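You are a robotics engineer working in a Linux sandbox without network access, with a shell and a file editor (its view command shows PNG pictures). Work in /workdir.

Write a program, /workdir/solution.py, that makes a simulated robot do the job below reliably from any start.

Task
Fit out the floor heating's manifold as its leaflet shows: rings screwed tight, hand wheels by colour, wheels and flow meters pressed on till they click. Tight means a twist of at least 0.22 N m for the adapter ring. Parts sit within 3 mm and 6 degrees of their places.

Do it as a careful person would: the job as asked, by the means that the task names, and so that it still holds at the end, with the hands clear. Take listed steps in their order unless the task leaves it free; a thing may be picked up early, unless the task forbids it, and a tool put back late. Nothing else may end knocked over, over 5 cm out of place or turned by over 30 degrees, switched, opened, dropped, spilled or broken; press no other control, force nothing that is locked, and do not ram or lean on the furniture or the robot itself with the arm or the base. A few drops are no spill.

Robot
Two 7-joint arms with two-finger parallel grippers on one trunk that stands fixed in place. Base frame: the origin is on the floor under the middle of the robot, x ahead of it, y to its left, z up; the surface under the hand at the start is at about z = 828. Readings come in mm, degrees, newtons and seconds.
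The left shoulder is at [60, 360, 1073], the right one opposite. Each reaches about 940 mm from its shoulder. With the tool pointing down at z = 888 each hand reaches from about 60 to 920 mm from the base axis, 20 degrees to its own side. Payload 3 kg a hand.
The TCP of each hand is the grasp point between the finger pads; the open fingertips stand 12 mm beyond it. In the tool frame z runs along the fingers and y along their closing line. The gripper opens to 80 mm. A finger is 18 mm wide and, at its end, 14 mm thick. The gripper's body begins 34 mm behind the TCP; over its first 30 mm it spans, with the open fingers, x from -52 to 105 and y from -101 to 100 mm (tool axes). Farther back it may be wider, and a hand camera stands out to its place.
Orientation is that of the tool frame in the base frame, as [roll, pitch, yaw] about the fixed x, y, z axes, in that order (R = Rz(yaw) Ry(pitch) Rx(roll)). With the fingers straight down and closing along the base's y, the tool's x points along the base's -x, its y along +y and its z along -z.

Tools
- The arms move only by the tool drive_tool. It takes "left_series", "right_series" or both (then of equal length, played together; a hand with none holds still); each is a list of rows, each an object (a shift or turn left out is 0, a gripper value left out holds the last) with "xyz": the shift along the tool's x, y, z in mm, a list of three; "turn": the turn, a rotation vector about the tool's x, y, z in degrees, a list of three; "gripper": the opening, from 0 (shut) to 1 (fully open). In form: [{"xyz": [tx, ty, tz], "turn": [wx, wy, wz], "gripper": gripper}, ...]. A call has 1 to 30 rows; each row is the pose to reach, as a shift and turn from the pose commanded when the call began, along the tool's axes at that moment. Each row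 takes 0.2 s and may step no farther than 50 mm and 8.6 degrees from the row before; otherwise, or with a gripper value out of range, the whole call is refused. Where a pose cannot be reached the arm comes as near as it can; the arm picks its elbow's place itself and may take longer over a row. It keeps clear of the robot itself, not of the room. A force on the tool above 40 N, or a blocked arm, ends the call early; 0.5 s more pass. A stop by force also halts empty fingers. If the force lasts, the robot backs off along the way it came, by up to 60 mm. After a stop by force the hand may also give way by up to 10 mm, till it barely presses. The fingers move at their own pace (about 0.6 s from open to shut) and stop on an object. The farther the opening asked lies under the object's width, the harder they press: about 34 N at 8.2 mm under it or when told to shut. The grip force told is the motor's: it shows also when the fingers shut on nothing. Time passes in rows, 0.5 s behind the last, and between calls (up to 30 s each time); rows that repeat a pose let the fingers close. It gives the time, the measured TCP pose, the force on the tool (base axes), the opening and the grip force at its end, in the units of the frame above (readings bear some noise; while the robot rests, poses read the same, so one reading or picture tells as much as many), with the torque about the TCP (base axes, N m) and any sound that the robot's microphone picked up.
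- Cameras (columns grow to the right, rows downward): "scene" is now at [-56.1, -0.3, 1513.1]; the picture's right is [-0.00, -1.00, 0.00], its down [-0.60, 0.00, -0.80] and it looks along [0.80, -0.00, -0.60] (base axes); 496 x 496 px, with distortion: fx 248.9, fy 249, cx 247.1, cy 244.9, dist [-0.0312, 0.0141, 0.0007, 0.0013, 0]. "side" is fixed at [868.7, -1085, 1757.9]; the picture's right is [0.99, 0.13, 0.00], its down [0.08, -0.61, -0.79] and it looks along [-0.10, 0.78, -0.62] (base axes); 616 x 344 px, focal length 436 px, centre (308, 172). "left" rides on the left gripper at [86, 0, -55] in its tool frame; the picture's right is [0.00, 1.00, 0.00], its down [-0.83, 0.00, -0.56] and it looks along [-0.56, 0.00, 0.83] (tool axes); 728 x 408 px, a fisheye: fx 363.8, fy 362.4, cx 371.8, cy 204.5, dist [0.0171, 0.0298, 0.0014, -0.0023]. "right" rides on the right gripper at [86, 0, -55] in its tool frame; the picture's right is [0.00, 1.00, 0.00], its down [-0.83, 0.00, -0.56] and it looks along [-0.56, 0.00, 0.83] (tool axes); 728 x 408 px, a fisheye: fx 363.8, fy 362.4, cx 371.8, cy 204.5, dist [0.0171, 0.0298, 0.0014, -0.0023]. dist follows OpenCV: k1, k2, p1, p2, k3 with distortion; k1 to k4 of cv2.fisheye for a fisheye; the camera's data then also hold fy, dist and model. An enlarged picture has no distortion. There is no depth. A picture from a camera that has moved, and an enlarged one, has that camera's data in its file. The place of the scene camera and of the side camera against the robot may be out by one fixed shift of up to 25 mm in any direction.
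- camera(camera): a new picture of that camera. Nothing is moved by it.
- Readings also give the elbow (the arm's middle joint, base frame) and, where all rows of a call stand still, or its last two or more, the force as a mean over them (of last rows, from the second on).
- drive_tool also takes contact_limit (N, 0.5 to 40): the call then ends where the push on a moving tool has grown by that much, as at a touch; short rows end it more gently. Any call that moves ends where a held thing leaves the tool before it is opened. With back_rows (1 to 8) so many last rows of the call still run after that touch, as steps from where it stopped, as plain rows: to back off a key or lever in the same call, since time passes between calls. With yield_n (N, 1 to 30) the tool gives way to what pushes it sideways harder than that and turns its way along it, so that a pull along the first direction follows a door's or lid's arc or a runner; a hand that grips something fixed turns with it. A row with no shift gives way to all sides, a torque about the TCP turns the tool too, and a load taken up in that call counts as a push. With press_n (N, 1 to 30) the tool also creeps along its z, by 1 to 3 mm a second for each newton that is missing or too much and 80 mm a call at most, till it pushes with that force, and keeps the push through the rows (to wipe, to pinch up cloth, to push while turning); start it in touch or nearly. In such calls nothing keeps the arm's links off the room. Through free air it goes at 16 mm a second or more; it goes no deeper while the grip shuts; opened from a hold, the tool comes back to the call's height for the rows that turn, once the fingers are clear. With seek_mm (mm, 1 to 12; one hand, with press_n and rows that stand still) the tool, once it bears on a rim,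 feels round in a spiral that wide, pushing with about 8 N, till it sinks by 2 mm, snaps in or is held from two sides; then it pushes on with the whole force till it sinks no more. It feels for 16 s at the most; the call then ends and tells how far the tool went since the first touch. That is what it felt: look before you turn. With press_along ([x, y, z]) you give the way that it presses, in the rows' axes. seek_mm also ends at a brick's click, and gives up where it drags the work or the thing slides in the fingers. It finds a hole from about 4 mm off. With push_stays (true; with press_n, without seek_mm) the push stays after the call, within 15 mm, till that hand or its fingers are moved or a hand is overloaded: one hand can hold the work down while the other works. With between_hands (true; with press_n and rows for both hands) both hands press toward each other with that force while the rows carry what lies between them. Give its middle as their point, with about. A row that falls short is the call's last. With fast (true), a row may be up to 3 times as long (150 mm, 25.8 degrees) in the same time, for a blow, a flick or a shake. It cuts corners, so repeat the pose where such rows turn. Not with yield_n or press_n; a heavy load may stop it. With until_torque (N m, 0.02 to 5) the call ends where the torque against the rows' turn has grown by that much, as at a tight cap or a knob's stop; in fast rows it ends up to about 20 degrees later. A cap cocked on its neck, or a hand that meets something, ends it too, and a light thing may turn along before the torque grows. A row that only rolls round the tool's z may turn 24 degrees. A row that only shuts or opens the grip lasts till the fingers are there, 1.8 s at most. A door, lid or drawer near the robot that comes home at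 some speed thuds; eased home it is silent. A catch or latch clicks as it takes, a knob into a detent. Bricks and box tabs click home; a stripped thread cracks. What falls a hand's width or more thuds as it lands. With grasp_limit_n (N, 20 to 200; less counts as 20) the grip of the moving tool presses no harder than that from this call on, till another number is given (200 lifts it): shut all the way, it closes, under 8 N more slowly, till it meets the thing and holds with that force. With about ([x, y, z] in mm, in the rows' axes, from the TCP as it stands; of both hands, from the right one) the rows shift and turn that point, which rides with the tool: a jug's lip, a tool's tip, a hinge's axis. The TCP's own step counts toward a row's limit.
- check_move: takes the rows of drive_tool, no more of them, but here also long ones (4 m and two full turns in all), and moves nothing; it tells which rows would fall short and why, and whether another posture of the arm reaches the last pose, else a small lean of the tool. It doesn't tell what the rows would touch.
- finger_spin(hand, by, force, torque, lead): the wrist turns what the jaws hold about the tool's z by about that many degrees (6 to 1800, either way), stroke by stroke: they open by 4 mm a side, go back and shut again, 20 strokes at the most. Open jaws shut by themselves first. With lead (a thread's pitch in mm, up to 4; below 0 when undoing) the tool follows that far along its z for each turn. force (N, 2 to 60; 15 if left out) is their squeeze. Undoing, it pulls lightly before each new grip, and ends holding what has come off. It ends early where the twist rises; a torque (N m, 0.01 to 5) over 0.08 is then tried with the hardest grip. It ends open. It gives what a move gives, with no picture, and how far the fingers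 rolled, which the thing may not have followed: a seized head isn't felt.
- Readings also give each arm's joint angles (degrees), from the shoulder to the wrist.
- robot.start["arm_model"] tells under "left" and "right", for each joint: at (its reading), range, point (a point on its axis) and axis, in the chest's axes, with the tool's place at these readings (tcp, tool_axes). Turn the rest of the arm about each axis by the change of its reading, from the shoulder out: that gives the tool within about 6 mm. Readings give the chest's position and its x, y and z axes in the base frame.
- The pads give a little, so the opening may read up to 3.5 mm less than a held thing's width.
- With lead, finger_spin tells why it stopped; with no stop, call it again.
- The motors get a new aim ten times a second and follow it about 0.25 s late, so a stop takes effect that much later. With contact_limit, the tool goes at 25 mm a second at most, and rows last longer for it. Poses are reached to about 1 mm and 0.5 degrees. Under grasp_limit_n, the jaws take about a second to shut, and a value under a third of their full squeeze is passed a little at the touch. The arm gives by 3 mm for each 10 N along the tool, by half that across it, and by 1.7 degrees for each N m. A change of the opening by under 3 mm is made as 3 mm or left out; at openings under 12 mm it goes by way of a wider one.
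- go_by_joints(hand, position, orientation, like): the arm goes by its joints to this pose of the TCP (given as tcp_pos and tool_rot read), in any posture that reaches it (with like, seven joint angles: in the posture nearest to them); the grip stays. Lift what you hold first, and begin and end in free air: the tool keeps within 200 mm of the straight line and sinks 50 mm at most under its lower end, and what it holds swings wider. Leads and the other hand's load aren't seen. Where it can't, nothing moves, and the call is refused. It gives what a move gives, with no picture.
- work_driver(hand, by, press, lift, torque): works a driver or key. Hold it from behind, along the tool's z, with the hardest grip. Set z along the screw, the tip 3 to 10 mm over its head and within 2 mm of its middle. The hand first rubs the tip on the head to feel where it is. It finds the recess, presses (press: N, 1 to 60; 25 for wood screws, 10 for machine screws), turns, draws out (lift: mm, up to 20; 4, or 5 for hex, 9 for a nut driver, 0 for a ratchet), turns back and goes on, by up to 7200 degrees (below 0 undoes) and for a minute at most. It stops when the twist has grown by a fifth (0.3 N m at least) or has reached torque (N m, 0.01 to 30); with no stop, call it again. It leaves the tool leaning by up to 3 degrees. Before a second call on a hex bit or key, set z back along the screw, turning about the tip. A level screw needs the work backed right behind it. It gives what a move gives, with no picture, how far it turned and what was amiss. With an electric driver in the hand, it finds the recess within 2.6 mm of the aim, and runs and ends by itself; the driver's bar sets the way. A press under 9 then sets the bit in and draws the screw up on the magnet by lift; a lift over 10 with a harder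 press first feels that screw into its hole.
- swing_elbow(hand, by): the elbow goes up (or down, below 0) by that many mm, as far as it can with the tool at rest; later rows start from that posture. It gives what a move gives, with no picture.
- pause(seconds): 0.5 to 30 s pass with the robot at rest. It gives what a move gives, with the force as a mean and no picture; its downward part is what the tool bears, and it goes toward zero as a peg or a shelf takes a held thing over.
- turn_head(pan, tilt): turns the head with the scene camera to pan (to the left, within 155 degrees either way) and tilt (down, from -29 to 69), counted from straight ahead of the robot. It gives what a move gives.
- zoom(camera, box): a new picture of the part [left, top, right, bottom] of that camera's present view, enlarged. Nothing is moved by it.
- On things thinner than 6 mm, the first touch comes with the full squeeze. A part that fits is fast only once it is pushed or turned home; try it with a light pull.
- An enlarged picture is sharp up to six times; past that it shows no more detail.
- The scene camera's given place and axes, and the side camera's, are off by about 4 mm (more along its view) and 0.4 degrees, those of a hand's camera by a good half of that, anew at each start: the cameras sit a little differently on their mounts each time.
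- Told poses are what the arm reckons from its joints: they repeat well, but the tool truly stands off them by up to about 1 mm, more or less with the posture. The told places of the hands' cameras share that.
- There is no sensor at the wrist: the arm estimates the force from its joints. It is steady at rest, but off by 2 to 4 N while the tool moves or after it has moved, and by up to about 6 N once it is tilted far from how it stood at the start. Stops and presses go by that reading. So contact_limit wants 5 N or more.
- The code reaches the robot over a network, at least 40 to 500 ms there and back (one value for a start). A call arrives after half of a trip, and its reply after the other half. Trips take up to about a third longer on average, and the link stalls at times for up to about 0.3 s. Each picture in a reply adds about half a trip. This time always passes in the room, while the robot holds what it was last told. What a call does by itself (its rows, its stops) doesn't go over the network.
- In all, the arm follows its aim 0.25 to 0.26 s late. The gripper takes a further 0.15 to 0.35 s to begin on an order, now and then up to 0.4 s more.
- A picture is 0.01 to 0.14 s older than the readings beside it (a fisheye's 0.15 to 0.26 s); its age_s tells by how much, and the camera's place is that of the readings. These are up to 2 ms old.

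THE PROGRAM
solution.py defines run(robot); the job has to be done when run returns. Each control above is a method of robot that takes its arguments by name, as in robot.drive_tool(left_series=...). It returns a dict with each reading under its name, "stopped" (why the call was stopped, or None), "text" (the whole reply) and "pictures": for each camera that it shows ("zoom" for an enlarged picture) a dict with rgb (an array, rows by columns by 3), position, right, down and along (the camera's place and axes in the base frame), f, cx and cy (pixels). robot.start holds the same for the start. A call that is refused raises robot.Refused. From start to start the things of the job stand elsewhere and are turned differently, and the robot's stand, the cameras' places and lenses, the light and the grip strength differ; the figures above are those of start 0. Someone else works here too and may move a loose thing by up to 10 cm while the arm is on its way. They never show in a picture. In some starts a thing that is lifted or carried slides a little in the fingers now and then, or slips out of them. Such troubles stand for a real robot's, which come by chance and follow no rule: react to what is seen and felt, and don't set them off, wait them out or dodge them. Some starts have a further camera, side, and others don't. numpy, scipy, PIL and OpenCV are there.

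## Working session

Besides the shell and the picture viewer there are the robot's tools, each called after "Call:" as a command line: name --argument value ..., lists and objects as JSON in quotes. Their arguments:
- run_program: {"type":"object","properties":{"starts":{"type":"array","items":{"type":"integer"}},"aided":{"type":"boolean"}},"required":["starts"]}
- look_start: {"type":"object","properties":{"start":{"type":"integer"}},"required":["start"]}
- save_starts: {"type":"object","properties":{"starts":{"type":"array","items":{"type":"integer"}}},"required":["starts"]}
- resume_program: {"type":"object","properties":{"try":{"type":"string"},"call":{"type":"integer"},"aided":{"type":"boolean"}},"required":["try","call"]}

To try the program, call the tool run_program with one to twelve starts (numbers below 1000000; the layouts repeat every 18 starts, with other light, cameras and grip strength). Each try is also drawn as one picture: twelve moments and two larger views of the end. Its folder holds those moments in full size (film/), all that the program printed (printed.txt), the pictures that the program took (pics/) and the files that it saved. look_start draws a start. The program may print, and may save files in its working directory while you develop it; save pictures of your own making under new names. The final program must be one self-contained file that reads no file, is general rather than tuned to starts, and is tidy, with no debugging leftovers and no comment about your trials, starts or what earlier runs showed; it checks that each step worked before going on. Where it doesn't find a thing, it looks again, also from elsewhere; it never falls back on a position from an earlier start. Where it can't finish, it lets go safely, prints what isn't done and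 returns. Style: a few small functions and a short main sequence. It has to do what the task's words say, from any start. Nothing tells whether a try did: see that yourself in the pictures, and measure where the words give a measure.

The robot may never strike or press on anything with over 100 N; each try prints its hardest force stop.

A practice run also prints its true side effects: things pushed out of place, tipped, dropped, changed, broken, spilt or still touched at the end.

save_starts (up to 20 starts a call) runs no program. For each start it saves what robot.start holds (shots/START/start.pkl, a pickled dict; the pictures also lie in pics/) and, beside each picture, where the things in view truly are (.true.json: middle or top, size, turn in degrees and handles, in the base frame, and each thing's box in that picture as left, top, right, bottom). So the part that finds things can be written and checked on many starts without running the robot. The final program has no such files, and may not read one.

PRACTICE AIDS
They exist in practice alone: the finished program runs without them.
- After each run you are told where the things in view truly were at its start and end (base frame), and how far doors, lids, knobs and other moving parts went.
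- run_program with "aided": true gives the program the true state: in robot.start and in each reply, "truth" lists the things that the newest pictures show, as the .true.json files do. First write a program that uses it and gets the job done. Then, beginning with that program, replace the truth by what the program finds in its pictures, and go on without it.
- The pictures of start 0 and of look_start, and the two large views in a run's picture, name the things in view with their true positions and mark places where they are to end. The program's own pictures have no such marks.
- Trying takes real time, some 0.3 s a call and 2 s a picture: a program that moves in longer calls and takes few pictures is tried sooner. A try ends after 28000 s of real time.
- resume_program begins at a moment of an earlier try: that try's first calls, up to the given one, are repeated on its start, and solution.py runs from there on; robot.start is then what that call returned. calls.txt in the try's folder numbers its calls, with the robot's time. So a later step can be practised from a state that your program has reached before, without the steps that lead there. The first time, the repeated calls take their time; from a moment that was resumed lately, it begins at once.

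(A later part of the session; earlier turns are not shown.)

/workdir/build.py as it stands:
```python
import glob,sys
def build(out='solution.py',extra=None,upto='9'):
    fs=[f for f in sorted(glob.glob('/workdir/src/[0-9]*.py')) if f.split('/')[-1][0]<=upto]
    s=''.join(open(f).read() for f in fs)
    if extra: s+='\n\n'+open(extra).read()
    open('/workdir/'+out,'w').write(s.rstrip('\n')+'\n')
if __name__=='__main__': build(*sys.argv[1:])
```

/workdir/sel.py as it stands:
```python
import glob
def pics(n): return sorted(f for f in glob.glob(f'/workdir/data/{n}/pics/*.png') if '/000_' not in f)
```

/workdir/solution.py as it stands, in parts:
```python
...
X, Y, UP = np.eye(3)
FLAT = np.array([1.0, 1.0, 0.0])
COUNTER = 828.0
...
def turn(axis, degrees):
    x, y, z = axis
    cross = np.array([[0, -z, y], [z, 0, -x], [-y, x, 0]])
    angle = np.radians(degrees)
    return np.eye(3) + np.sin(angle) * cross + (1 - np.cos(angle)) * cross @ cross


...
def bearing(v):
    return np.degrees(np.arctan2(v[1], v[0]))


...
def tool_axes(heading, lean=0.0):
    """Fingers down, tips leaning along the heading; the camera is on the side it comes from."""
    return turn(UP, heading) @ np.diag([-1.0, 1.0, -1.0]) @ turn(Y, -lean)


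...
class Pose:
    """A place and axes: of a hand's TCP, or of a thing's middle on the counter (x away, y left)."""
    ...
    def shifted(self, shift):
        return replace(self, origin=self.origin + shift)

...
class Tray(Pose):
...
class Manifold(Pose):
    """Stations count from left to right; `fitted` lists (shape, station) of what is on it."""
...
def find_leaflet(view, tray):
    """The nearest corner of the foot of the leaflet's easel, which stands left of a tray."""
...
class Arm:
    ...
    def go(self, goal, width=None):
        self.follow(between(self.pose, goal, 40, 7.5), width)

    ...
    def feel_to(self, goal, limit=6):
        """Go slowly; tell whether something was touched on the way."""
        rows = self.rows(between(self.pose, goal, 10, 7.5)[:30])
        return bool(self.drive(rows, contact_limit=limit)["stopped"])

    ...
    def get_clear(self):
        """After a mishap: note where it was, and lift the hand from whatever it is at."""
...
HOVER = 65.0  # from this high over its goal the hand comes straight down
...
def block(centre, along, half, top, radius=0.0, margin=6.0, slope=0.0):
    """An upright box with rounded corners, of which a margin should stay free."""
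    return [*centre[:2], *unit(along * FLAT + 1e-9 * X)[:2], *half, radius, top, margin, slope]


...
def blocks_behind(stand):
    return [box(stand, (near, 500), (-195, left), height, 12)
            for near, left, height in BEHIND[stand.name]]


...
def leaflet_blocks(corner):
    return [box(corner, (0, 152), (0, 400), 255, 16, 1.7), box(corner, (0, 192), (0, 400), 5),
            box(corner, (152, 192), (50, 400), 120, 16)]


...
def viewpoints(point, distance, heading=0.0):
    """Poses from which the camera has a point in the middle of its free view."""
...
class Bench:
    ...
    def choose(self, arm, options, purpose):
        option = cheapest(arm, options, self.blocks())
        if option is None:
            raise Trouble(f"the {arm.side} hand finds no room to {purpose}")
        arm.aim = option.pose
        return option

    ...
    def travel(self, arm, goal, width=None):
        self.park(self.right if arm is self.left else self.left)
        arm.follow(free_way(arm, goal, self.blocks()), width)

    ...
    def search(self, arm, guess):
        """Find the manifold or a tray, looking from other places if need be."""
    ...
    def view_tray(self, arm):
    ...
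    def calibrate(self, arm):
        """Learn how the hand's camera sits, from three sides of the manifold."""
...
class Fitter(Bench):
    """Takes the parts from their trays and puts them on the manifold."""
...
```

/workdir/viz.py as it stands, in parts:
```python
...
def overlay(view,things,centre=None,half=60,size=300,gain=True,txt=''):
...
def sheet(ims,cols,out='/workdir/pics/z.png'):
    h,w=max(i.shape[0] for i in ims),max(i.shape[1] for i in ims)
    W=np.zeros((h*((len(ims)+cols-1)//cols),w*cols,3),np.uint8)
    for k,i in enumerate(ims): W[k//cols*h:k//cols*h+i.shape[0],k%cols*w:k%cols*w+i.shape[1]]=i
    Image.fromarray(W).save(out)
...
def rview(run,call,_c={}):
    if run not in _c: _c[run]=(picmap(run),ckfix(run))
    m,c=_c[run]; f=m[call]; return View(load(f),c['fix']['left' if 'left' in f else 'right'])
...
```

```bash
cd /workdir && sed -n '9,$p' runs/028_start32/log.txt | sed -E 's/stopped in row ([0-9]+) \((left|right) hand\)/row\1/; s/\(the readings are.*//' | cut -c1-215
```

```text
[  24   50] bring_near [809.4 -66.7 828. ]
[  24   50]   choose draw the manifold near <opt 0.1 at [811.2 -66.7 868. ] h-1 lean7 span80+0>
[  27   57]   view_manifold <[809.4 -66.7 828. ] y-1.3 s1.83>
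[  27   57]   choose draw the manifold near <opt 0.1 at [811.2 -66.8 868. ] h-1 lean7 span80+0>
[  32   66]   feel_to False miss [ 0.3  0.3 -0.1] F[-0.8  0.1  0.4]
[  36   72]   * drive_tool [776.8, -68.8, 880.9] [179.5, 8.0, 178.3] F [-1.3, 0.1, 0.4] M [0.28, -0.19, 0.12] w 80.0 g 0.1 the force on the tool changed by as much as was asked; the commanded pose now lies on the ro
[  36   72]   feel_to True miss [22.5 -3.4  2.9] F[-1.3  0.1  0.4]
[  37   74]   * drive_tool [789.0, -69.3, 881.3] [179.5, 7.9, 178.3] F [-0.4, 0.7, -0.2] M [0.02, -0.06, 0.2] w 80.0 g 0.1  []
[  40   77]   view_manifold <[784.4 -66.5 828. ] y-1.6 s1.99>
[  40   77]   choose draw the manifold near <opt 0.0 at [786.2 -66.6 868. ] h-2 lean0 span80+0>
[  43   84]   feel_to False miss [-0.3 -0.1  0. ] F[-0.2 -0.3 -0.4]
[  46   88]   * drive_tool [757.6, -68.5, 879.2] [179.7, 0.8, 178.2] F [13.1, -1.2, -3.0] M [-0.04, -0.15, 0.1] w 80.0 g 0.2  []
[  46   88]   feel_to False miss [ 3.4 -2.8  1.2] F[13.1 -1.2 -3. ]
[  47   89]   * drive_tool [765.5, -66.0, 877.4] [179.7, 0.2, 178.5] F [0.1, -0.9, -0.5] M [-0.01, -0.18, 0.16] w 80.0 g 0.1  []
[  50   92]   view_manifold <[768.  -67.1 828. ] y-1.7 s1.99>
[  50   92] -- done step 2
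[  50   92] fit valve insert 3
[  53  100]   survey val[685. 200.]t0:1.82 val[786. 166.]t0:1.60 val[852. 339.]t0:1.46 val[860. 133.]t0:1.21 ada[729. 286.]t0:1.98 ada[728. 157.]t0:1.97 ada[710. 358.]t0:1.96 ada[772. 232.]t0:1.96
[  53  100]   pick left <opt 5.7 at [684.8 200.2 872.8] h-36 lean45 span15+16>
[  55  105]     see/pick d[-2.4  2.   0. ] turn 0.0 s1.30
[  58  110]     feel_to False miss [-0.3 -0.3  0.4] F[-2.  -1.2  2.9]
[  62  115]     set_jaws 0 w13.8 F[0.8 0.4 0.6]
[  63  116]   put_in left 3
[  63  116]     choose fit the valve insert <opt 3.0 at [ 807.2 -161.3  928.8] h-20 lean45 span15+10>
[  65  120]     view_manifold <[769.7 -67.1 828. ] y-1.4 s1.87>
[  65  120]     see/held d[-0.2  0.1 -0.4] foot[-0.1  0.1 -0.4] turn -0.4 s0.58
[  65  120]     choose fit the valve insert <opt 3.4 at [ 809.5 -161.1  929.3] h-20 lean45 span15+10>
[  70  126]     see/held d[ 0.4 -0.1 -0.3] foot[ 0.6 -0.2 -0.3] turn -0.8 s0.73
[  70  126]     see/check_aim d[-3.  -0.4  0. ] turn 0.0 s1.62
[  71  128]     feel_to True miss [ 0.9  0.  26.9] F[ 0.  -1.3  2.4]
[  72  139]     * drive_tool [806.0, -160.6, 928.2] [179.8, 45.0, 159.7] F [-0.8, -1.3, 3.8] M [0.07, 0.24, 0.37] w 13.8 g 33.9 row2: it sank and bears again, or is held from two sides; the commanded pose is now the
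[  74  141]   set_jaws 31 w31.9 F[-0.7 -1.6  3. ]
[  77  146]   view_manifold <[769.4 -67.4 828. ] y-1.5 s1.92>
[  77  146]   see/confirm d[-0.6 -0.1  0. ] turn 0.0 s0.99
[  77  146] -- done step 3
[  77  146] fit valve insert 2
[  79  149]   survey val[786. 167.]t0:1.51 val[852. 339.]t0:1.46 val[861. 134.]t0:1.22 ada[729. 286.]t0:2.05 ada[772. 233.]t0:1.99 ada[710. 359.]t0:1.97 ada[728. 158.]t0:1.96
[  79  149]   pick left <opt 3.4 at [852.2 339.3 873. ] h-0 lean36 span15+16>
[  81  153]     see/pick d[-1.3 -1.   0. ] turn 0.0 s1.36
[  85  160]     feel_to False miss [ 0.2  0.3 -0.3] F[-0.3 -0.3  2.6]
[  89  165]     set_jaws 0 w13.9 F[0.6 0.  0. ]
[  90  166]   put_in left 2
[  90  166]     choose fit the valve insert <opt 1.5 at [810.5 -99.5 929. ] h-20 lean36 span15+10>
[  92  170]     view_manifold <[769.7 -67.2 828. ] y-1.5 s1.70>
[  92  170]     see/held d[ 0.4 -0.1  0.6] foot[ 0.2 -0.1  0.7] turn 0.5 s0.74
[  92  170]     choose fit the valve insert <opt 1.8 at [810.6 -99.2 928.3] h-20 lean37 span15+10>
[  97  175]     see/held d[ 0.4 -0.1  0. ] foot[ 0.8 -0.3  0. ] turn -1.2 s0.67
[  97  175]     see/check_aim d[-1.3 -0.3  0. ] turn 0.0 s1.72
[  98  177]     feel_to True miss [ 0.3 -0.7 25.2] F[ 0.  -1.5  1.1]
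[  99  184]     * drive_tool [806.6, -98.4, 928.9] [180.0, 37.7, 160.2] F [0.7, -2.8, 2.6] M [0.09, 0.27, 0.3] w 13.8 g 33.8 row2: it sank and bears again, or is held from two sides; the commanded pose is now the me
[ 101  187]   set_jaws 31 w31.9 F[ 0.4 -1.7  1.8]
[ 104  191]   view_manifold <[769.2 -67.2 828. ] y-1.5 s1.84>
[ 104  191]   see/confirm d[-1.4  0.7  0. ] turn 0.0 s1.03
[ 104  191] -- done step 4
[ 104  191] fit valve insert 1
[ 106  195]   survey val[787. 167.]t0:1.42 val[861. 133.]t0:1.18 ada[730. 286.]t0:2.05 ada[711. 359.]t0:1.97 ada[772. 233.]t0:1.97 ada[728. 157.]t0:1.96
[ 106  195]   pick left <opt 1.5 at [786.5 166.6 872.6] h-12 lean24 span15+16>
[ 108  199]     see/pick d[-1.1  0.4  0. ] turn 0.0 s1.58
[ 112  205]     feel_to False miss [ 0.  -0.3 -0.4] F[ 0.1 -0.5  2.2]
[ 116  210]     set_jaws 0 w13.7 F[-1.6 -0.9  0.9]
[ 117  211]   put_in left 1
[ 117  211]     choose fit the valve insert <opt 0.7 at [812.  -37.4 928.6] h-20 lean24 span15+10>
[ 119  214]     view_manifold <[770.2 -67.3 828. ] y-1.4 s1.73>
[ 119  214]     see/held d[-0.4  0.1  0.1] foot[-0.5  0.2  0.2] turn 0.4 s0.68
[ 119  214]     choose fit the valve insert <opt 0.7 at [813.2 -37.4 928.6] h-20 lean24 span15+10>
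[ 123  219]     see/held d[-0.3  0.1 -0.1] foot[-0.5  0.2 -0.1] turn 0.6 s0.69
[ 123  219]     see/check_aim d[-1.5 -0.3  0. ] turn 0.0 s1.74
[ 124  221]     feel_to True miss [-0.1  0.   7.1] F[ 0.1 -0.9  1.4]
[ 126  224]   set_jaws 31 w31.9 F[-0.2 -0.7  1.2]
[ 129  228]   view_manifold <[769.5 -67.2 828. ] y-1.6 s1.75>
[ 129  228]   see/confirm d[3.1 0.2 0. ] turn 0.0 s0.90
[ 129  228]   TROUBLE the valve insert is not seen in its place
[ 129  228] fit valve insert 1
[ 131  231]   survey val[861. 133.]t0:1.18 ada[772. 233.]t0:2.03 ada[729. 286.]t0:2.00 ada[727. 158.]t0:1.97 ada[710. 359.]t0:1.96
[ 131  231]   pick left <opt 1.5 at [860.7 132.7 872.6] h-24 lean24 span15+16>
[ 133  235]     see/pick d[-1.6  0.5  0. ] turn 0.0 s1.27
[ 137  241]     feel_to False miss [-0.2 -0.2 -0.1] F[-0.1 -0.5  2.1]
[ 139  244]     set_jaws 0 w13.8 F[-0.5 -0.6  2. ]
[ 140  245]   put_in left 1
[ 140  245]     choose fit the valve insert <opt 0.7 at [812.4 -37.4 928.6] h-20 lean24 span15+10>
[ 142  248]     view_manifold <[770.  -67.1 828. ] y-1.4 s1.68>
[ 142  248]     see/held d[-0.4  0.2 -0.1] foot[-0.5  0.2 -0.1] turn 0.1 s0.70
[ 142  248]     choose fit the valve insert <opt 0.7 at [813.1 -37.3 928.8] h-20 lean24 span15+10>
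[ 144  251]     * drive_tool [812.8, -38.1, 966.9] [-179.6, 24.1, 159.9] F [-0.5, -0.4, 3.2] M [0.02, 0.17, 0.1] w 13.9 g 34.2  the force on the tool passed its limit at 40 N 
[ 144  251]     TROUBLE the left hand did not get there: row2: the force on the tool passed its limit at 40 N 
[ 145  252] fit valve insert 1
[ 145  252]   put_in left 1
[ 145  252]     choose fit the valve insert <opt 0.7 at [813.2 -37.2 928.8] h0 lean24 span15+10>
[ 147  254]     view_manifold <[769.9 -67.3 828. ] y-1.6 s1.69>
[ 147  254]     see/held d[ 0.7 -0.3  2.6] foot[-0.1  0.   2.9] turn 2.5 s0.58
[ 147  254]     choose fit the valve insert <opt 2.4 at [812.2 -37.5 926.1] h0 lean27 span15+10>
[ 149  258]     * drive_tool [811.6, -37.5, 966.8] [-180.0, 26.7, -179.7] F [-0.8, -0.4, 2.7] M [0.09, 0.19, 0.08] w 13.9 g 33.5  the force on the tool passed its limit at 40 N 
[ 149  258]     TROUBLE the left hand did not get there: row2: the force on the tool passed its limit at 40 N 
[ 150  259] fit valve insert 1
[ 150  259]   lay_down left
[ 152  262]     see/held d[-0.3 -0.   0.2] foot[-0.5 -0.   0.4] turn 0.8 s0.57
[ 152  262]     choose lay the valve insert down <opt 0.9 at [773.3 162.8 870. ] h-10 lean27 span15+10>
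[ 155  272]     feel_to True miss [-0.2  0.6  2. ] F[ 0.4 -1.2  2.2]
[ 157  275]     set_jaws 31 w31.9 F[-0.2 -0.6  1.2]
[ 160  279]   survey val[774. 162.]t0:1.50 ada[729. 286.]t0:2.01 ada[711. 359.]t0:1.96 ada[772. 233.]t0:1.96 ada[728. 157.]t0:1.95
[ 160  279]   pick left <opt 1.5 at [774.4 161.9 872.6] h-12 lean24 span15+16>
[ 162  282]     see/pick d[-1.   0.5  0. ] turn 0.0 s1.57
[ 166  288]     feel_to False miss [0.5 0.3 0.1] F[-2.1 -1.5  1.4]
[ 170  293]     set_jaws 0 w0.0 F[-0.2 -0.9  0.8]
[ 171  294]     set_jaws 31 w30.9 F[ 0.  -1.   0.5]
[ 171  294]     TROUBLE the fingers have not got the valve insert
[ 172  295] fit valve insert 1
[ 174  298]   survey val[799. 226.]t79:0.86 ada[730. 286.]t0:2.02 ada[729. 158.]t0:2.00 ada[711. 359.]t0:1.97 ada[773. 234.]t0:1.85
[ 174  298]   pick left <opt 10.3 at [777.7 194.5 855.9] h-124 lean28 span15+16>
[ 177  305]     see/pick d[-0.3 -0.9  0. ] turn 2.1 s1.14
[ 180  311]     feel_to False miss [ 0.1  1.  -0.7] F[-0.8 -0.2  0.7]
[ 184  316]     set_jaws 0 w13.4 F[ 1.4  0.3 -0.5]
[ 185  317]   put_in left 1
[ 185  317]     choose fit the valve insert <opt 3.1 at [804.8 -34.6 928.5] h-20 lean51 span15+10>
[ 188  323]     view_manifold <[769.9 -67.5 828. ] y-1.5 s1.65>
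[ 188  323]     see/held d[-0.5  0.2 -0.5] foot[-0.5  0.2 -0.4] turn 0.2 s0.46
[ 188  323]     choose fit the valve insert <opt 3.1 at [804.7 -34.7 929.2] h-20 lean51 span15+10>
[ 190  327]     TROUBLE the left hand did not get there: None
[ 191  328] TROUBLE the left hand did not get there: None
[ 191  328] fit valve insert 1
[ 191  328]   put_in left 1
[ 191  328]     choose fit the valve insert <opt 3.1 at [804.2 -37.6 929.2] h0 lean51 span15+10>
[ 193  330]     view_manifold <[769.8 -67.4 828. ] y-1.5 s1.64>
[ 193  330]     see/held d[ 1.2 -0.4  2.5] foot[ 0.7 -0.3  2.9] turn 1.7 s0.62
[ 193  330]     choose fit the valve insert <opt 4.6 at [804.2 -37.5 926.2] h0 lean53 span15+10>
[ 195  335]     TROUBLE the left hand did not get there: None
[ 196  336] TROUBLE the left hand did not get there: None
[ 196  336] fit valve insert 1
[ 196  336]   lay_down left
[ 198  339]     see/held d[0.7 0.  0.3] foot[0.8 0.  0.3] turn -0.0 s0.56
[ 198  339]     choose lay the valve insert down <opt 2.6 at [764.2 336.1 855.4] h-153 lean26 span15+10>
[ 202  353]     feel_to True miss [ 0.4 -0.1  2.2] F[-1.4 -1.2  1.1]
[ 204  356]     set_jaws 31 w31.5 F[-0.5 -1.6  0.2]
[ 208  364]   survey val[798. 354.]t79:1.20 ada[730. 286.]t0:2.01 ada[772. 234.]t0:1.99 ada[728. 158.]t0:1.98 ada[711. 359.]t0:1.96
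[ 208  364]   pick left <opt 5.0 at [766.3 332.3 853.5] h35 lean28 span15+16>
[ 210  368]     see/pick d[-0.1 -0.3  0. ] turn 2.7 s1.26
[ 214  375]     feel_to False miss [ 0.6 -0.1  0.2] F[-0.6 -0.4  1. ]
[ 216  377]     set_jaws 0 w13.7 F[-0.8 -1.4  0. ]
[ 217  379]   put_in left 1
[ 217  379]     choose fit the valve insert <opt 3.5 at [812.6 -31.5 928.5] h90 lean51 span15+10>
[ 219  382]     view_manifold <[769.4 -67.5 828. ] y-1.6 s1.75>
[ 219  382]     see/held d[0.2 0.1 0.3] foot[0.1 0.1 0.1] turn 0.4 s0.64
[ 219  382]     choose fit the valve insert <opt 3.5 at [812.3 -32.2 928.6] h90 lean51 span15+10>
[ 221  388]     * drive_tool [812.3, -34.1, 966.0] [179.7, -50.4, -89.9] F [-0.4, 1.0, 3.2] M [0.02, 0.21, 0.02] w 13.7 g 33.2  the force on the tool passed its limit at 40 N 
[ 221  388]     TROUBLE the left hand did not get there: row2: the force on the tool passed its limit at 40 N 
[ 222  390] fit valve insert 1
[ 222  390]   put_in left 1
[ 222  390]     choose fit the valve insert <opt 3.6 at [807.5 -40.5 928.6] h-150 lean51 span15+10>
[ 225  396]     view_manifold <[769.9 -67.3 828. ] y-1.4 s1.66>
[ 225  396]     see/held d[ 0.1 -0.1 -0. ] foot[ 0.1 -0.1  0.1] turn -0.6 s0.64
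[ 225  396]     choose fit the valve insert <opt 3.6 at [810.6 -32.  928.7] h110 lean51 span15+10>
[ 228  406]     TROUBLE the left hand did not get there: None
[ 229  407] TROUBLE the left hand did not get there: None
[ 229  407] fit valve insert 1
[ 229  407]   lay_down left
[ 232  413]     see/held d[-0.3 -0.   0.1] foot[-0.1 -0.   0.3] turn -1.0 s0.63
[ 232  413]     choose lay the valve insert down <opt 1.9 at [760.6 305.2 853.6] h23 lean27 span15+10>
[ 235  424]     feel_to False miss [ 0.1 -0.7  1.7] F[-1.   1.1  3.8]
[ 237  426]     set_jaws 31 w31.7 F[-0.5  0.7  0.1]
[ 240  430]   survey val[793. 321.]t79:1.08 ada[773. 234.]t0:2.01 ada[730. 287.]t0:2.00 ada[711. 359.]t0:1.99 ada[729. 158.]t0:1.96
[ 240  430]   pick left <opt 4.9 at [758.6 303.  853.4] h28 lean34 span15+16>
[ 242  434]     see/pick d[2.  1.3 0. ] turn 1.0 s1.40
[ 245  440]     feel_to False miss [0.  0.2 0.3] F[-0.5 -0.7  0.3]
[ 247  442]     set_jaws 0 w13.7 F[-0.6 -0.6  0.8]
[ 248  444]   put_in left 1
[ 248  444]     choose fit the valve insert <opt 3.0 at [807.5 -40.3 928.8] h-150 lean45 span15+10>
[ 250  448]     view_manifold <[769.8 -67.1 828. ] y-1.5 s1.63>
[ 250  448]     see/held d[ 0.9 -0.9  1.6] foot[ 0.8 -0.9  1.6] turn 0.2 s0.58
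[ 250  448]     choose fit the valve insert <opt 3.0 at [809.3 -39.1 929. ] h-150 lean45 span15+10>
[ 253  455]     TROUBLE the left hand did not get there: None
[ 254  456] TROUBLE the left hand did not get there: None
[ 254  456] lay_down left
[ 257  464]   see/held d[-0.7 -0.  -0.1] foot[-0.1 -0.   0.5] turn -2.5 s0.46
[ 257  464]   choose lay the valve insert down <opt 2.2 at [760.4 305.2 852.7] h22 lean32 span15+10>
[ 260  474]   feel_to False miss [0.  0.4 2.4] F[-0.5  0.   3. ]
[ 262  477]   set_jaws 31 w31.7 F[ 1.6 -0.3  0.6]
```

```bash
cd /workdir && sed -n '9,$p' runs/028_start26/log.txt | sed -E 's/stopped in row ([0-9]+) \((left|right) hand\)/row\1/; s/\(the readings are.*//' | grep -v choose | cut -c1-200
```

```text
[  24   53] bring_near [804.6  80.2 828. ]
[  26   57]   view_manifold <[804.7  80.3 828. ] y-0.6 s1.89>
[  31   67]   feel_to False miss [-0.4 -0.1  0.4] F[0.8 2.1 1.2]
[  35   74]   * drive_tool [772.0, 83.4, 881.5] [-179.9, 7.8, 179.6] F [-2.2, 1.2, -3.3] M [-0.13, -0.27, 0.0] w 80.0 g 0.0 the force on the tool changed by as much as was asked; the commanded pose no
[  35   74]   feel_to True miss [22.3  2.5  3.5] F[-2.2  1.2 -3.3]
[  36   76]   * drive_tool [784.4, 83.5, 881.3] [-179.9, 7.7, 179.6] F [-0.7, 2.1, 0.1] M [-0.28, -0.11, -0.08] w 80.0 g 0.1  []
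[  39   79]   view_manifold <[780.4  81.  828. ] y-0.1 s2.05>
[  44   89]   feel_to False miss [ 0.2  0.3 -0.2] F[-2.5  1.2  0.6]
[  48   95]   * drive_tool [753.7, 83.2, 880.6] [180.0, 0.4, -179.9] F [12.2, 0.7, -1.1] M [0.18, -0.17, -0.12] w 80.0 g 0.1  []
[  48   95]   feel_to False miss [4.3 2.2 2.6] F[12.2  0.7 -1.1]
[  49   97]   * drive_tool [761.0, 81.0, 878.4] [180.0, -0.2, 180.0] F [-1.2, 2.7, -0.4] M [-0.32, -0.13, 0.08] w 80.0 g 0.1  []
[  52  100]   view_manifold <[764.   81.6 828. ] y0.3 s2.07>
[  52  100] -- done step 2
[  52  100] fit valve insert 3
[  54  104]   survey val[757. 495.]t0:1.43 val[833. 321.]t0:1.35 val[841. 458.]t0:1.28 val[843. 519.]t0:1.08 ada[710. 433.]t0:2.08 ada[710. 369.]t0:2.07 ada[710. 497.]t0:2.04 ada[710. 305.]t0:2.02
[  54  104]   pick left <opt 0.4 at [832.6 320.7 871.6] h-0 lean12 span15+16>
[  56  109]     see/pick d[ 0.2 -1.2  0. ] turn 0.0 s1.47
[  60  116]     feel_to False miss [-0.  -1.  -1.2] F[-1.4  1.6 -1.6]
[  64  122]     set_jaws 0 w14.0 F[-2.6  1.9 -2.5]
[  65  123]   put_in left 3
[  67  126]     view_manifold <[763.5  81.5 828. ] y0.3 s1.98>
[  67  126]     see/held d[ 0.3 -0.1  0.1] foot[-0.   0.   0.2] turn 1.0 s0.64
[  72  133]     see/held d[ 0.3 -0.1  0.1] foot[ 0.  -0.   0.1] turn 0.8 s0.74
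[  72  133]     see/check_aim d[-0.1 -0.2  0. ] turn 0.0 s1.86
[  73  136]     feel_to True miss [-0.  -0.1  7. ] F[-0.6  2.  -1.4]
[  75  139]   set_jaws 31 w31.0 F[-0.8  1.8 -1.7]
[  78  143]   view_manifold <[763.6  81.7 828. ] y0.2 s1.92>
[  78  143]   see/confirm d[-0.6  0.9  0. ] turn 0.0 s0.88
[  78  143] -- done step 3
[  78  143] fit valve insert 2
[  80  147]   survey val[757. 494.]t0:1.41 val[841. 456.]t0:1.12 val[843. 518.]t0:1.00 ada[710. 433.]t0:2.09 ada[710. 368.]t0:2.09 ada[710. 497.]t0:2.04 ada[710. 304.]t0:1.99
[  80  147]   pick left <opt 0.4 at [840.6 456.2 871.6] h-0 lean12 span15+16>
[  82  153]     see/pick d[0.2 0.1 0. ] turn 0.0 s1.48
[  86  160]     feel_to False miss [-0.4 -0.1  0.1] F[-1.1 -0.6 -2.7]
[  89  164]     set_jaws 0 w14.0 F[-0.8  1.5 -2.1]
[  90  166]   put_in left 2
[  92  170]     view_manifold <[764.   81.6 828. ] y0.2 s1.88>
[  92  170]     see/held d[ 0.5 -0.2  0.2] foot[ 0.2 -0.1  0.3] turn 1.1 s0.58
[  97  176]     see/held d[-0.3  0.1 -0.6] foot[-0.5  0.2 -0.5] turn 0.7 s0.74
[  97  176]     see/check_aim d[-0.6  0.   0. ] turn 0.0 s1.87
[  98  179]     feel_to True miss [ 0.4 -0.1  7.2] F[-0.5  1.8 -2.4]
[ 100  182]   set_jaws 31 w31.0 F[-1.4  1.8 -2.4]
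[ 103  186]   view_manifold <[763.8  81.6 828. ] y0.2 s1.87>
[ 103  186]   see/confirm d[ 0.1 -0.5  0. ] turn 0.0 s0.79
[ 103  186] -- done step 4
[ 103  186] fit valve insert 1
[ 105  190]   survey val[757. 495.]t0:1.37 val[843. 519.]t0:1.07 ada[710. 433.]t0:2.10 ada[710. 497.]t0:2.09 ada[710. 368.]t0:2.07 ada[710. 304.]t0:2.02
[ 105  190]   pick left <opt 0.4 at [757.  494.6 870. ] h60 lean0 span15+16>
[ 107  195]     see/pick d[ 0.8 -0.7  0. ] turn 0.0 s1.38
[ 110  201]     feel_to False miss [-0.4  0.3 -0.2] F[-3.6  2.6 -0.3]
[ 114  207]     set_jaws 0 w14.0 F[-3.1  0.9 -1.4]
[ 115  208]   put_in left 1
[ 117  212]     view_manifold <[764.   81.8 828. ] y0.2 s1.88>
[ 117  212]     see/held d[ 0.4 -0.1  0. ] foot[ 0.3 -0.1  0. ] turn 0.4 s0.65
[ 122  218]     see/held d[ 0.  -0.  -0.3] foot[-0.2  0.  -0.3] turn 0.6 s0.60
[ 122  218]     see/check_aim d[-0.1 -0.5  0. ] turn 0.0 s1.84
[ 123  222]     feel_to True miss [ 0.5 -0.2  6.5] F[-0.8  2.7 -0.6]
[ 125  224]   set_jaws 31 w31.0 F[-0.4  2.   1. ]
[ 128  228]   view_manifold <[764.2  81.5 828. ] y0.3 s1.83>
[ 128  228]   see/confirm d[-0.4  0.1  0. ] turn 0.0 s0.78
[ 128  228] -- done step 5
[ 128  228] fit valve insert 0
[ 130  232]   survey val[843. 519.]t0:1.09 ada[710. 433.]t0:2.12 ada[710. 369.]t0:2.11 ada[710. 497.]t0:2.06 ada[710. 304.]t0:2.03
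[ 130  232]   pick left <opt 1.9 at [842.9 518.9 871.6] h-24 lean12 span15+16>
[ 132  238]     see/pick d[-5.1  3.9  0. ] turn 0.0 s0.07
[ 132  238]     TROUBLE the valve insert is no longer where it was
[ 133  240] fit valve insert 0
[ 135  244]   survey val[848. 527.]t79:0.85 ada[709. 433.]t0:2.10 ada[709. 368.]t0:2.08 ada[709. 497.]t0:2.08 ada[709. 304.]t0:2.06
[ 135  244]   pick left <opt 20.5 at [825.1 495.7 855.5] h63 lean35 span15+16>
[ 137  249]     see/pick d[-4.6 -1.6  0. ] turn 10.2 s0.63
[ 137  249]     TROUBLE the valve insert is no longer where it was
[ 138  251] fit valve insert 0
[ 144  262]   survey ada[710. 432.]t0:2.10 ada[710. 368.]t0:2.08 ada[709. 496.]t0:2.07 ada[709. 304.]t0:2.05 val[843. 205.]t79:0.93
[ 144  262]   TROUBLE no valve insert can be taken hold of
[ 144  262] fit valve insert 0
[ 146  266]   survey val[798. 496.]t108:0.83 ada[710. 432.]t0:2.13 ada[710. 368.]t0:2.10 ada[709. 496.]t0:2.08 ada[709. 304.]t0:1.98
[ 146  266]   pick left <opt 4.5 at [825.4 489.9 846.8] h-13 lean0 span15+14>
[ 148  270]     see/pick d[3.2 0.3 0. ] turn 1.6 s0.59
[ 148  270]     TROUBLE the valve insert is no longer where it was
[ 149  272] fit valve insert 0
[ 151  274]   survey val[849. 526.]t79:0.85 ada[710. 432.]t0:2.09 ada[710. 496.]t0:2.07 ada[710. 368.]t0:2.04 ada[710. 304.]t0:2.03
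[ 151  274]   pick left <opt 22.0 at [825.2 495.5 855.4] h-128 lean43 span15+8>
[ 154  283]     see/pick d[-3.4 -4.4  0. ] turn 8.1 s0.67
[ 154  283]     TROUBLE the valve insert is no longer where it was
[ 155  285] fit valve insert 0
[ 158  292]   survey val[849. 527.]t79:0.82 ada[709. 432.]t0:2.11 ada[710. 368.]t0:2.08 ada[709. 496.]t0:2.07 ada[709. 304.]t0:2.06
[ 158  292]   pick left <opt 26.1 at [825.5 496.6 855.6] h-120 lean30 span15+16>
[ 161  301]     see/pick d[-0.9 -2.5  0. ] turn 10.0 s0.52
[ 161  301]     TROUBLE the valve insert is no longer where it was
[ 162  303] fit valve insert 0
[ 165  310]   survey val[798. 496.]t108:0.84 ada[709. 432.]t0:2.11 ada[709. 368.]t0:2.09 ada[709. 496.]t0:2.07 ada[709. 304.]t0:2.03
[ 165  310]   pick left <opt 10.7 at [807.6 493.  852.3] h-17 lean11 span16+14>
[ 167  314]     see/pick d[1.6 1.1 0. ] turn 3.8 s0.71
[ 171  321]     feel_to False miss [ 0.5 -0.8  0.4] F[-1.9  2.6 -0.3]
[ 175  327]     set_jaws 0 w24.0 F[-0.4  2.6 -2. ]
[ 176  328]     set_jaws 30 w29.0 F[-0.9  2.3 -2.3]
[ 176  328]     TROUBLE the fingers have not got the valve insert
[ 177  330] fit valve insert 0
[ 183  340]   survey ada[711. 370.]t0:2.09 ada[711. 306.]t0:2.08 ada[710. 434.]t0:2.08 ada[710. 498.]t0:2.04 val[863. 214.]t79:1.12
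[ 183  340]   TROUBLE no valve insert can be taken hold of
[ 183  340] fit valve insert 0
[ 185  344]   survey val[849. 528.]t79:0.81 ada[710. 434.]t0:2.10 ada[711. 370.]t0:2.08 ada[710. 498.]t0:2.04 ada[710. 306.]t0:2.03
[ 185  344]   pick left <opt 30.9 at [826.  496.9 855.5] h64 lean35 span15+16>
[ 187  350]     see/pick d[-3.5 -4.3  0. ] turn 15.0 s0.64
[ 187  350]     TROUBLE the valve insert is no longer where it was
```

```bash
cd /workdir && python3 - <<'EOF'
from viz import *
run='028_start26'; ims=[]
for c in (130,132,135,137,146,148,154,161,167,185):
    v=rview(run,c); ims.append(overlay(v,[],np.array([831,500,844.]),55,330,txt=str(c)))
run='028_start32'
for c in (129,104,77,142,174):
    v=rview(run,c); ims.append(overlay(v,[],np.array([811,-38,915.] if c!=174 else [785,205,844.]),45,330,txt=str(c)))
sheet(ims,5)
EOF
```

```text
(no output)
```

View /workdir/pics/z.png

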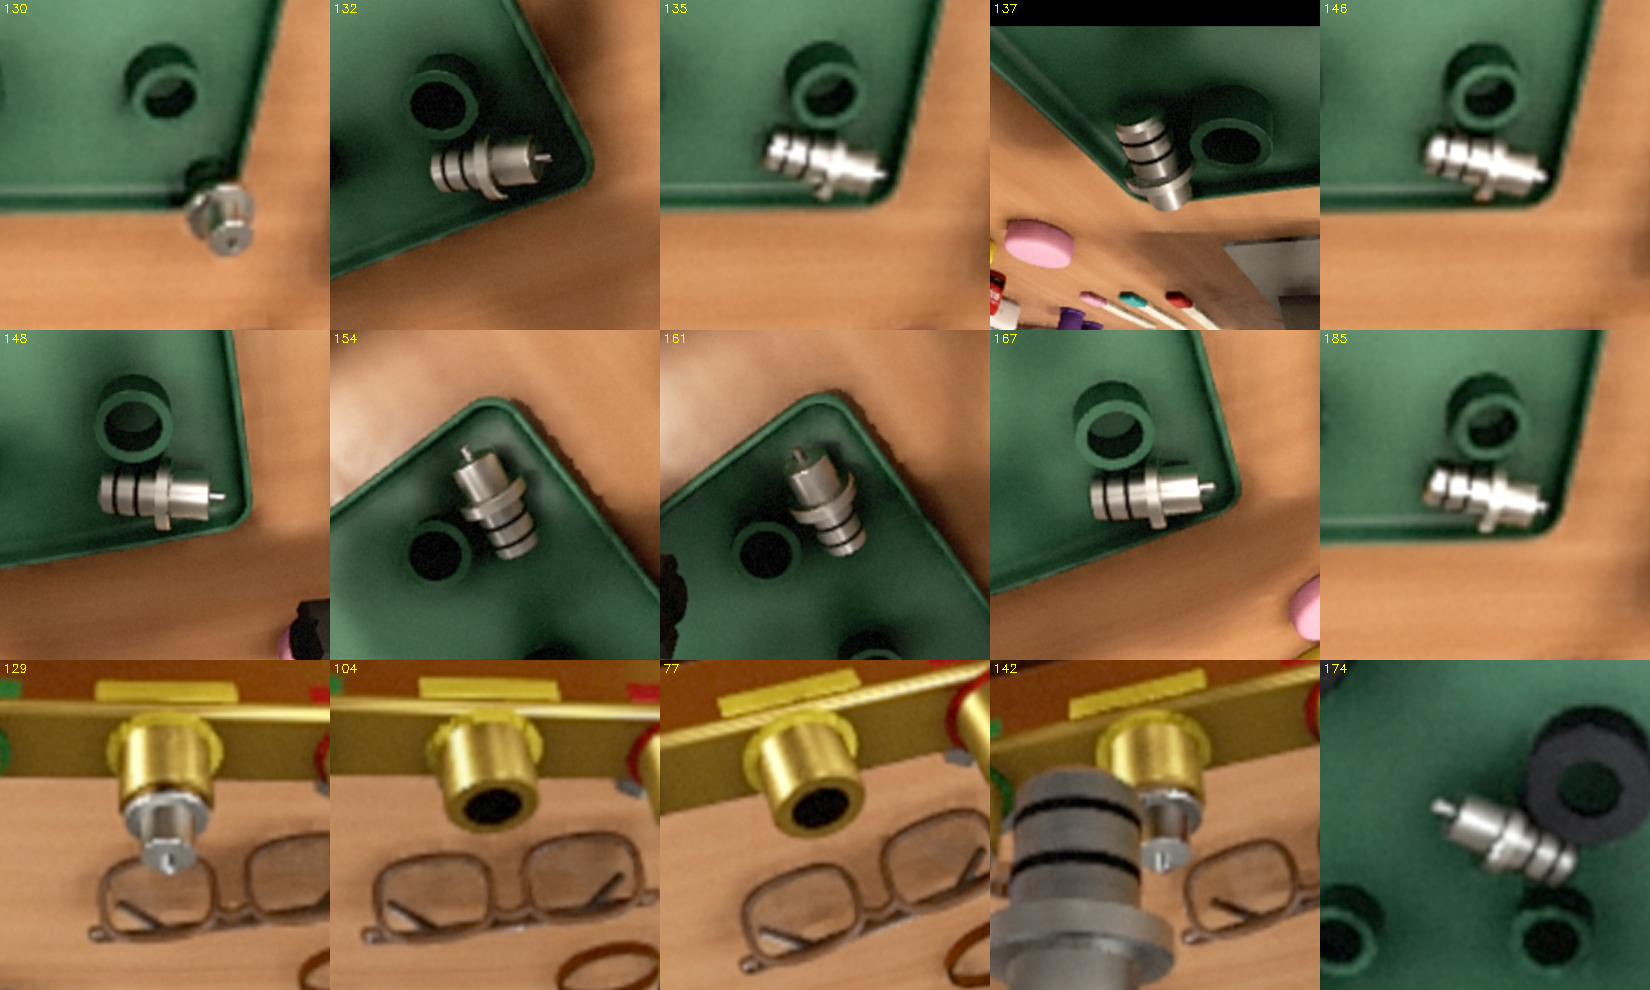

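```bash
cd /workdir && cat > exp.py <<'EOF'
import pickle
def run(robot):
    job=Fitter(robot); L=job.left; rng=np.random.default_rng(int(robot.start['left_tcp_pos'][0]*10))
    job.fixtures=[block(0 * X, X, (3000, 3000), COUNTER, margin=2)]
    for arm in job.arms: arm.go(arm.park)
    job.manifold=job.search(L,Manifold(np.array([720,0,COUNTER]),np.eye(3)))
    job.calibrate(L)
    job.trays[L]=job.search(L,Tray(job.manifold.origin+[-20,320,0],np.eye(3),name='green tray'))
    job.fixtures+=blocks_behind(job.trays[L])+leaflet_blocks(find_leaflet(job.view_tray(L),job.trays[L]))
    D=[]; last={}
    cam=robot.camera
    def shot(kind,point,dist,heading=0):
        pose=job.choose(L,viewpoints(point,dist,heading),'look').pose; job.travel(L,pose,80)
        r=cam(camera='left'); p=dict(r['pictures']['left'])
        D.append(dict(kind=kind,pic=p,fix=L.fix,truth=r['truth'],hand=(L.pose.origin,L.pose.axes),tray=(job.trays[L].origin,job.trays[L].axes),m=(job.manifold.origin,job.manifold.axes),point=point))
        pickle.dump(D,open('lying.pkl','wb'))
        return [t for t in r['truth'] if 'insert' in t['name']]
    T=job.trays[L]
    for rnd in range(2):
        ins=shot('far',T.origin,225)
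        for t in ins:
            c=np.array(t['centre'],float); d=turn(UP,bearing(T.origin-c)+rng.uniform(-70,70))@X
            z=868 if t.get('tilt',0)<30 else 855
            a=Pose(c*FLAT-22*d+z*UP,tool_axes(0,15))
            try:
                job.travel(L,a.shifted(HOVER*UP),0); 
                if not L.feel_to(a,8): L.feel_to(a.shifted((42 if z>860 else 36)*d),12)
                L.go(L.pose.shifted(HOVER*UP))
            except Trouble as e: print(e); L.get_clear()
        ins=shot('far',T.origin,225); shot('far',T.origin-50*X,225,25)
        for t in ins:
            with suppress(Trouble): shot('near',np.array(t['centre'],float),120,rng.choice([0,0,-30,30]))
        print([(t['centre'],t.get('tilt'),t['yaw']) for t in ins])
EOF
python3 build.py solution.py exp.py
```

```text
(no output)
```

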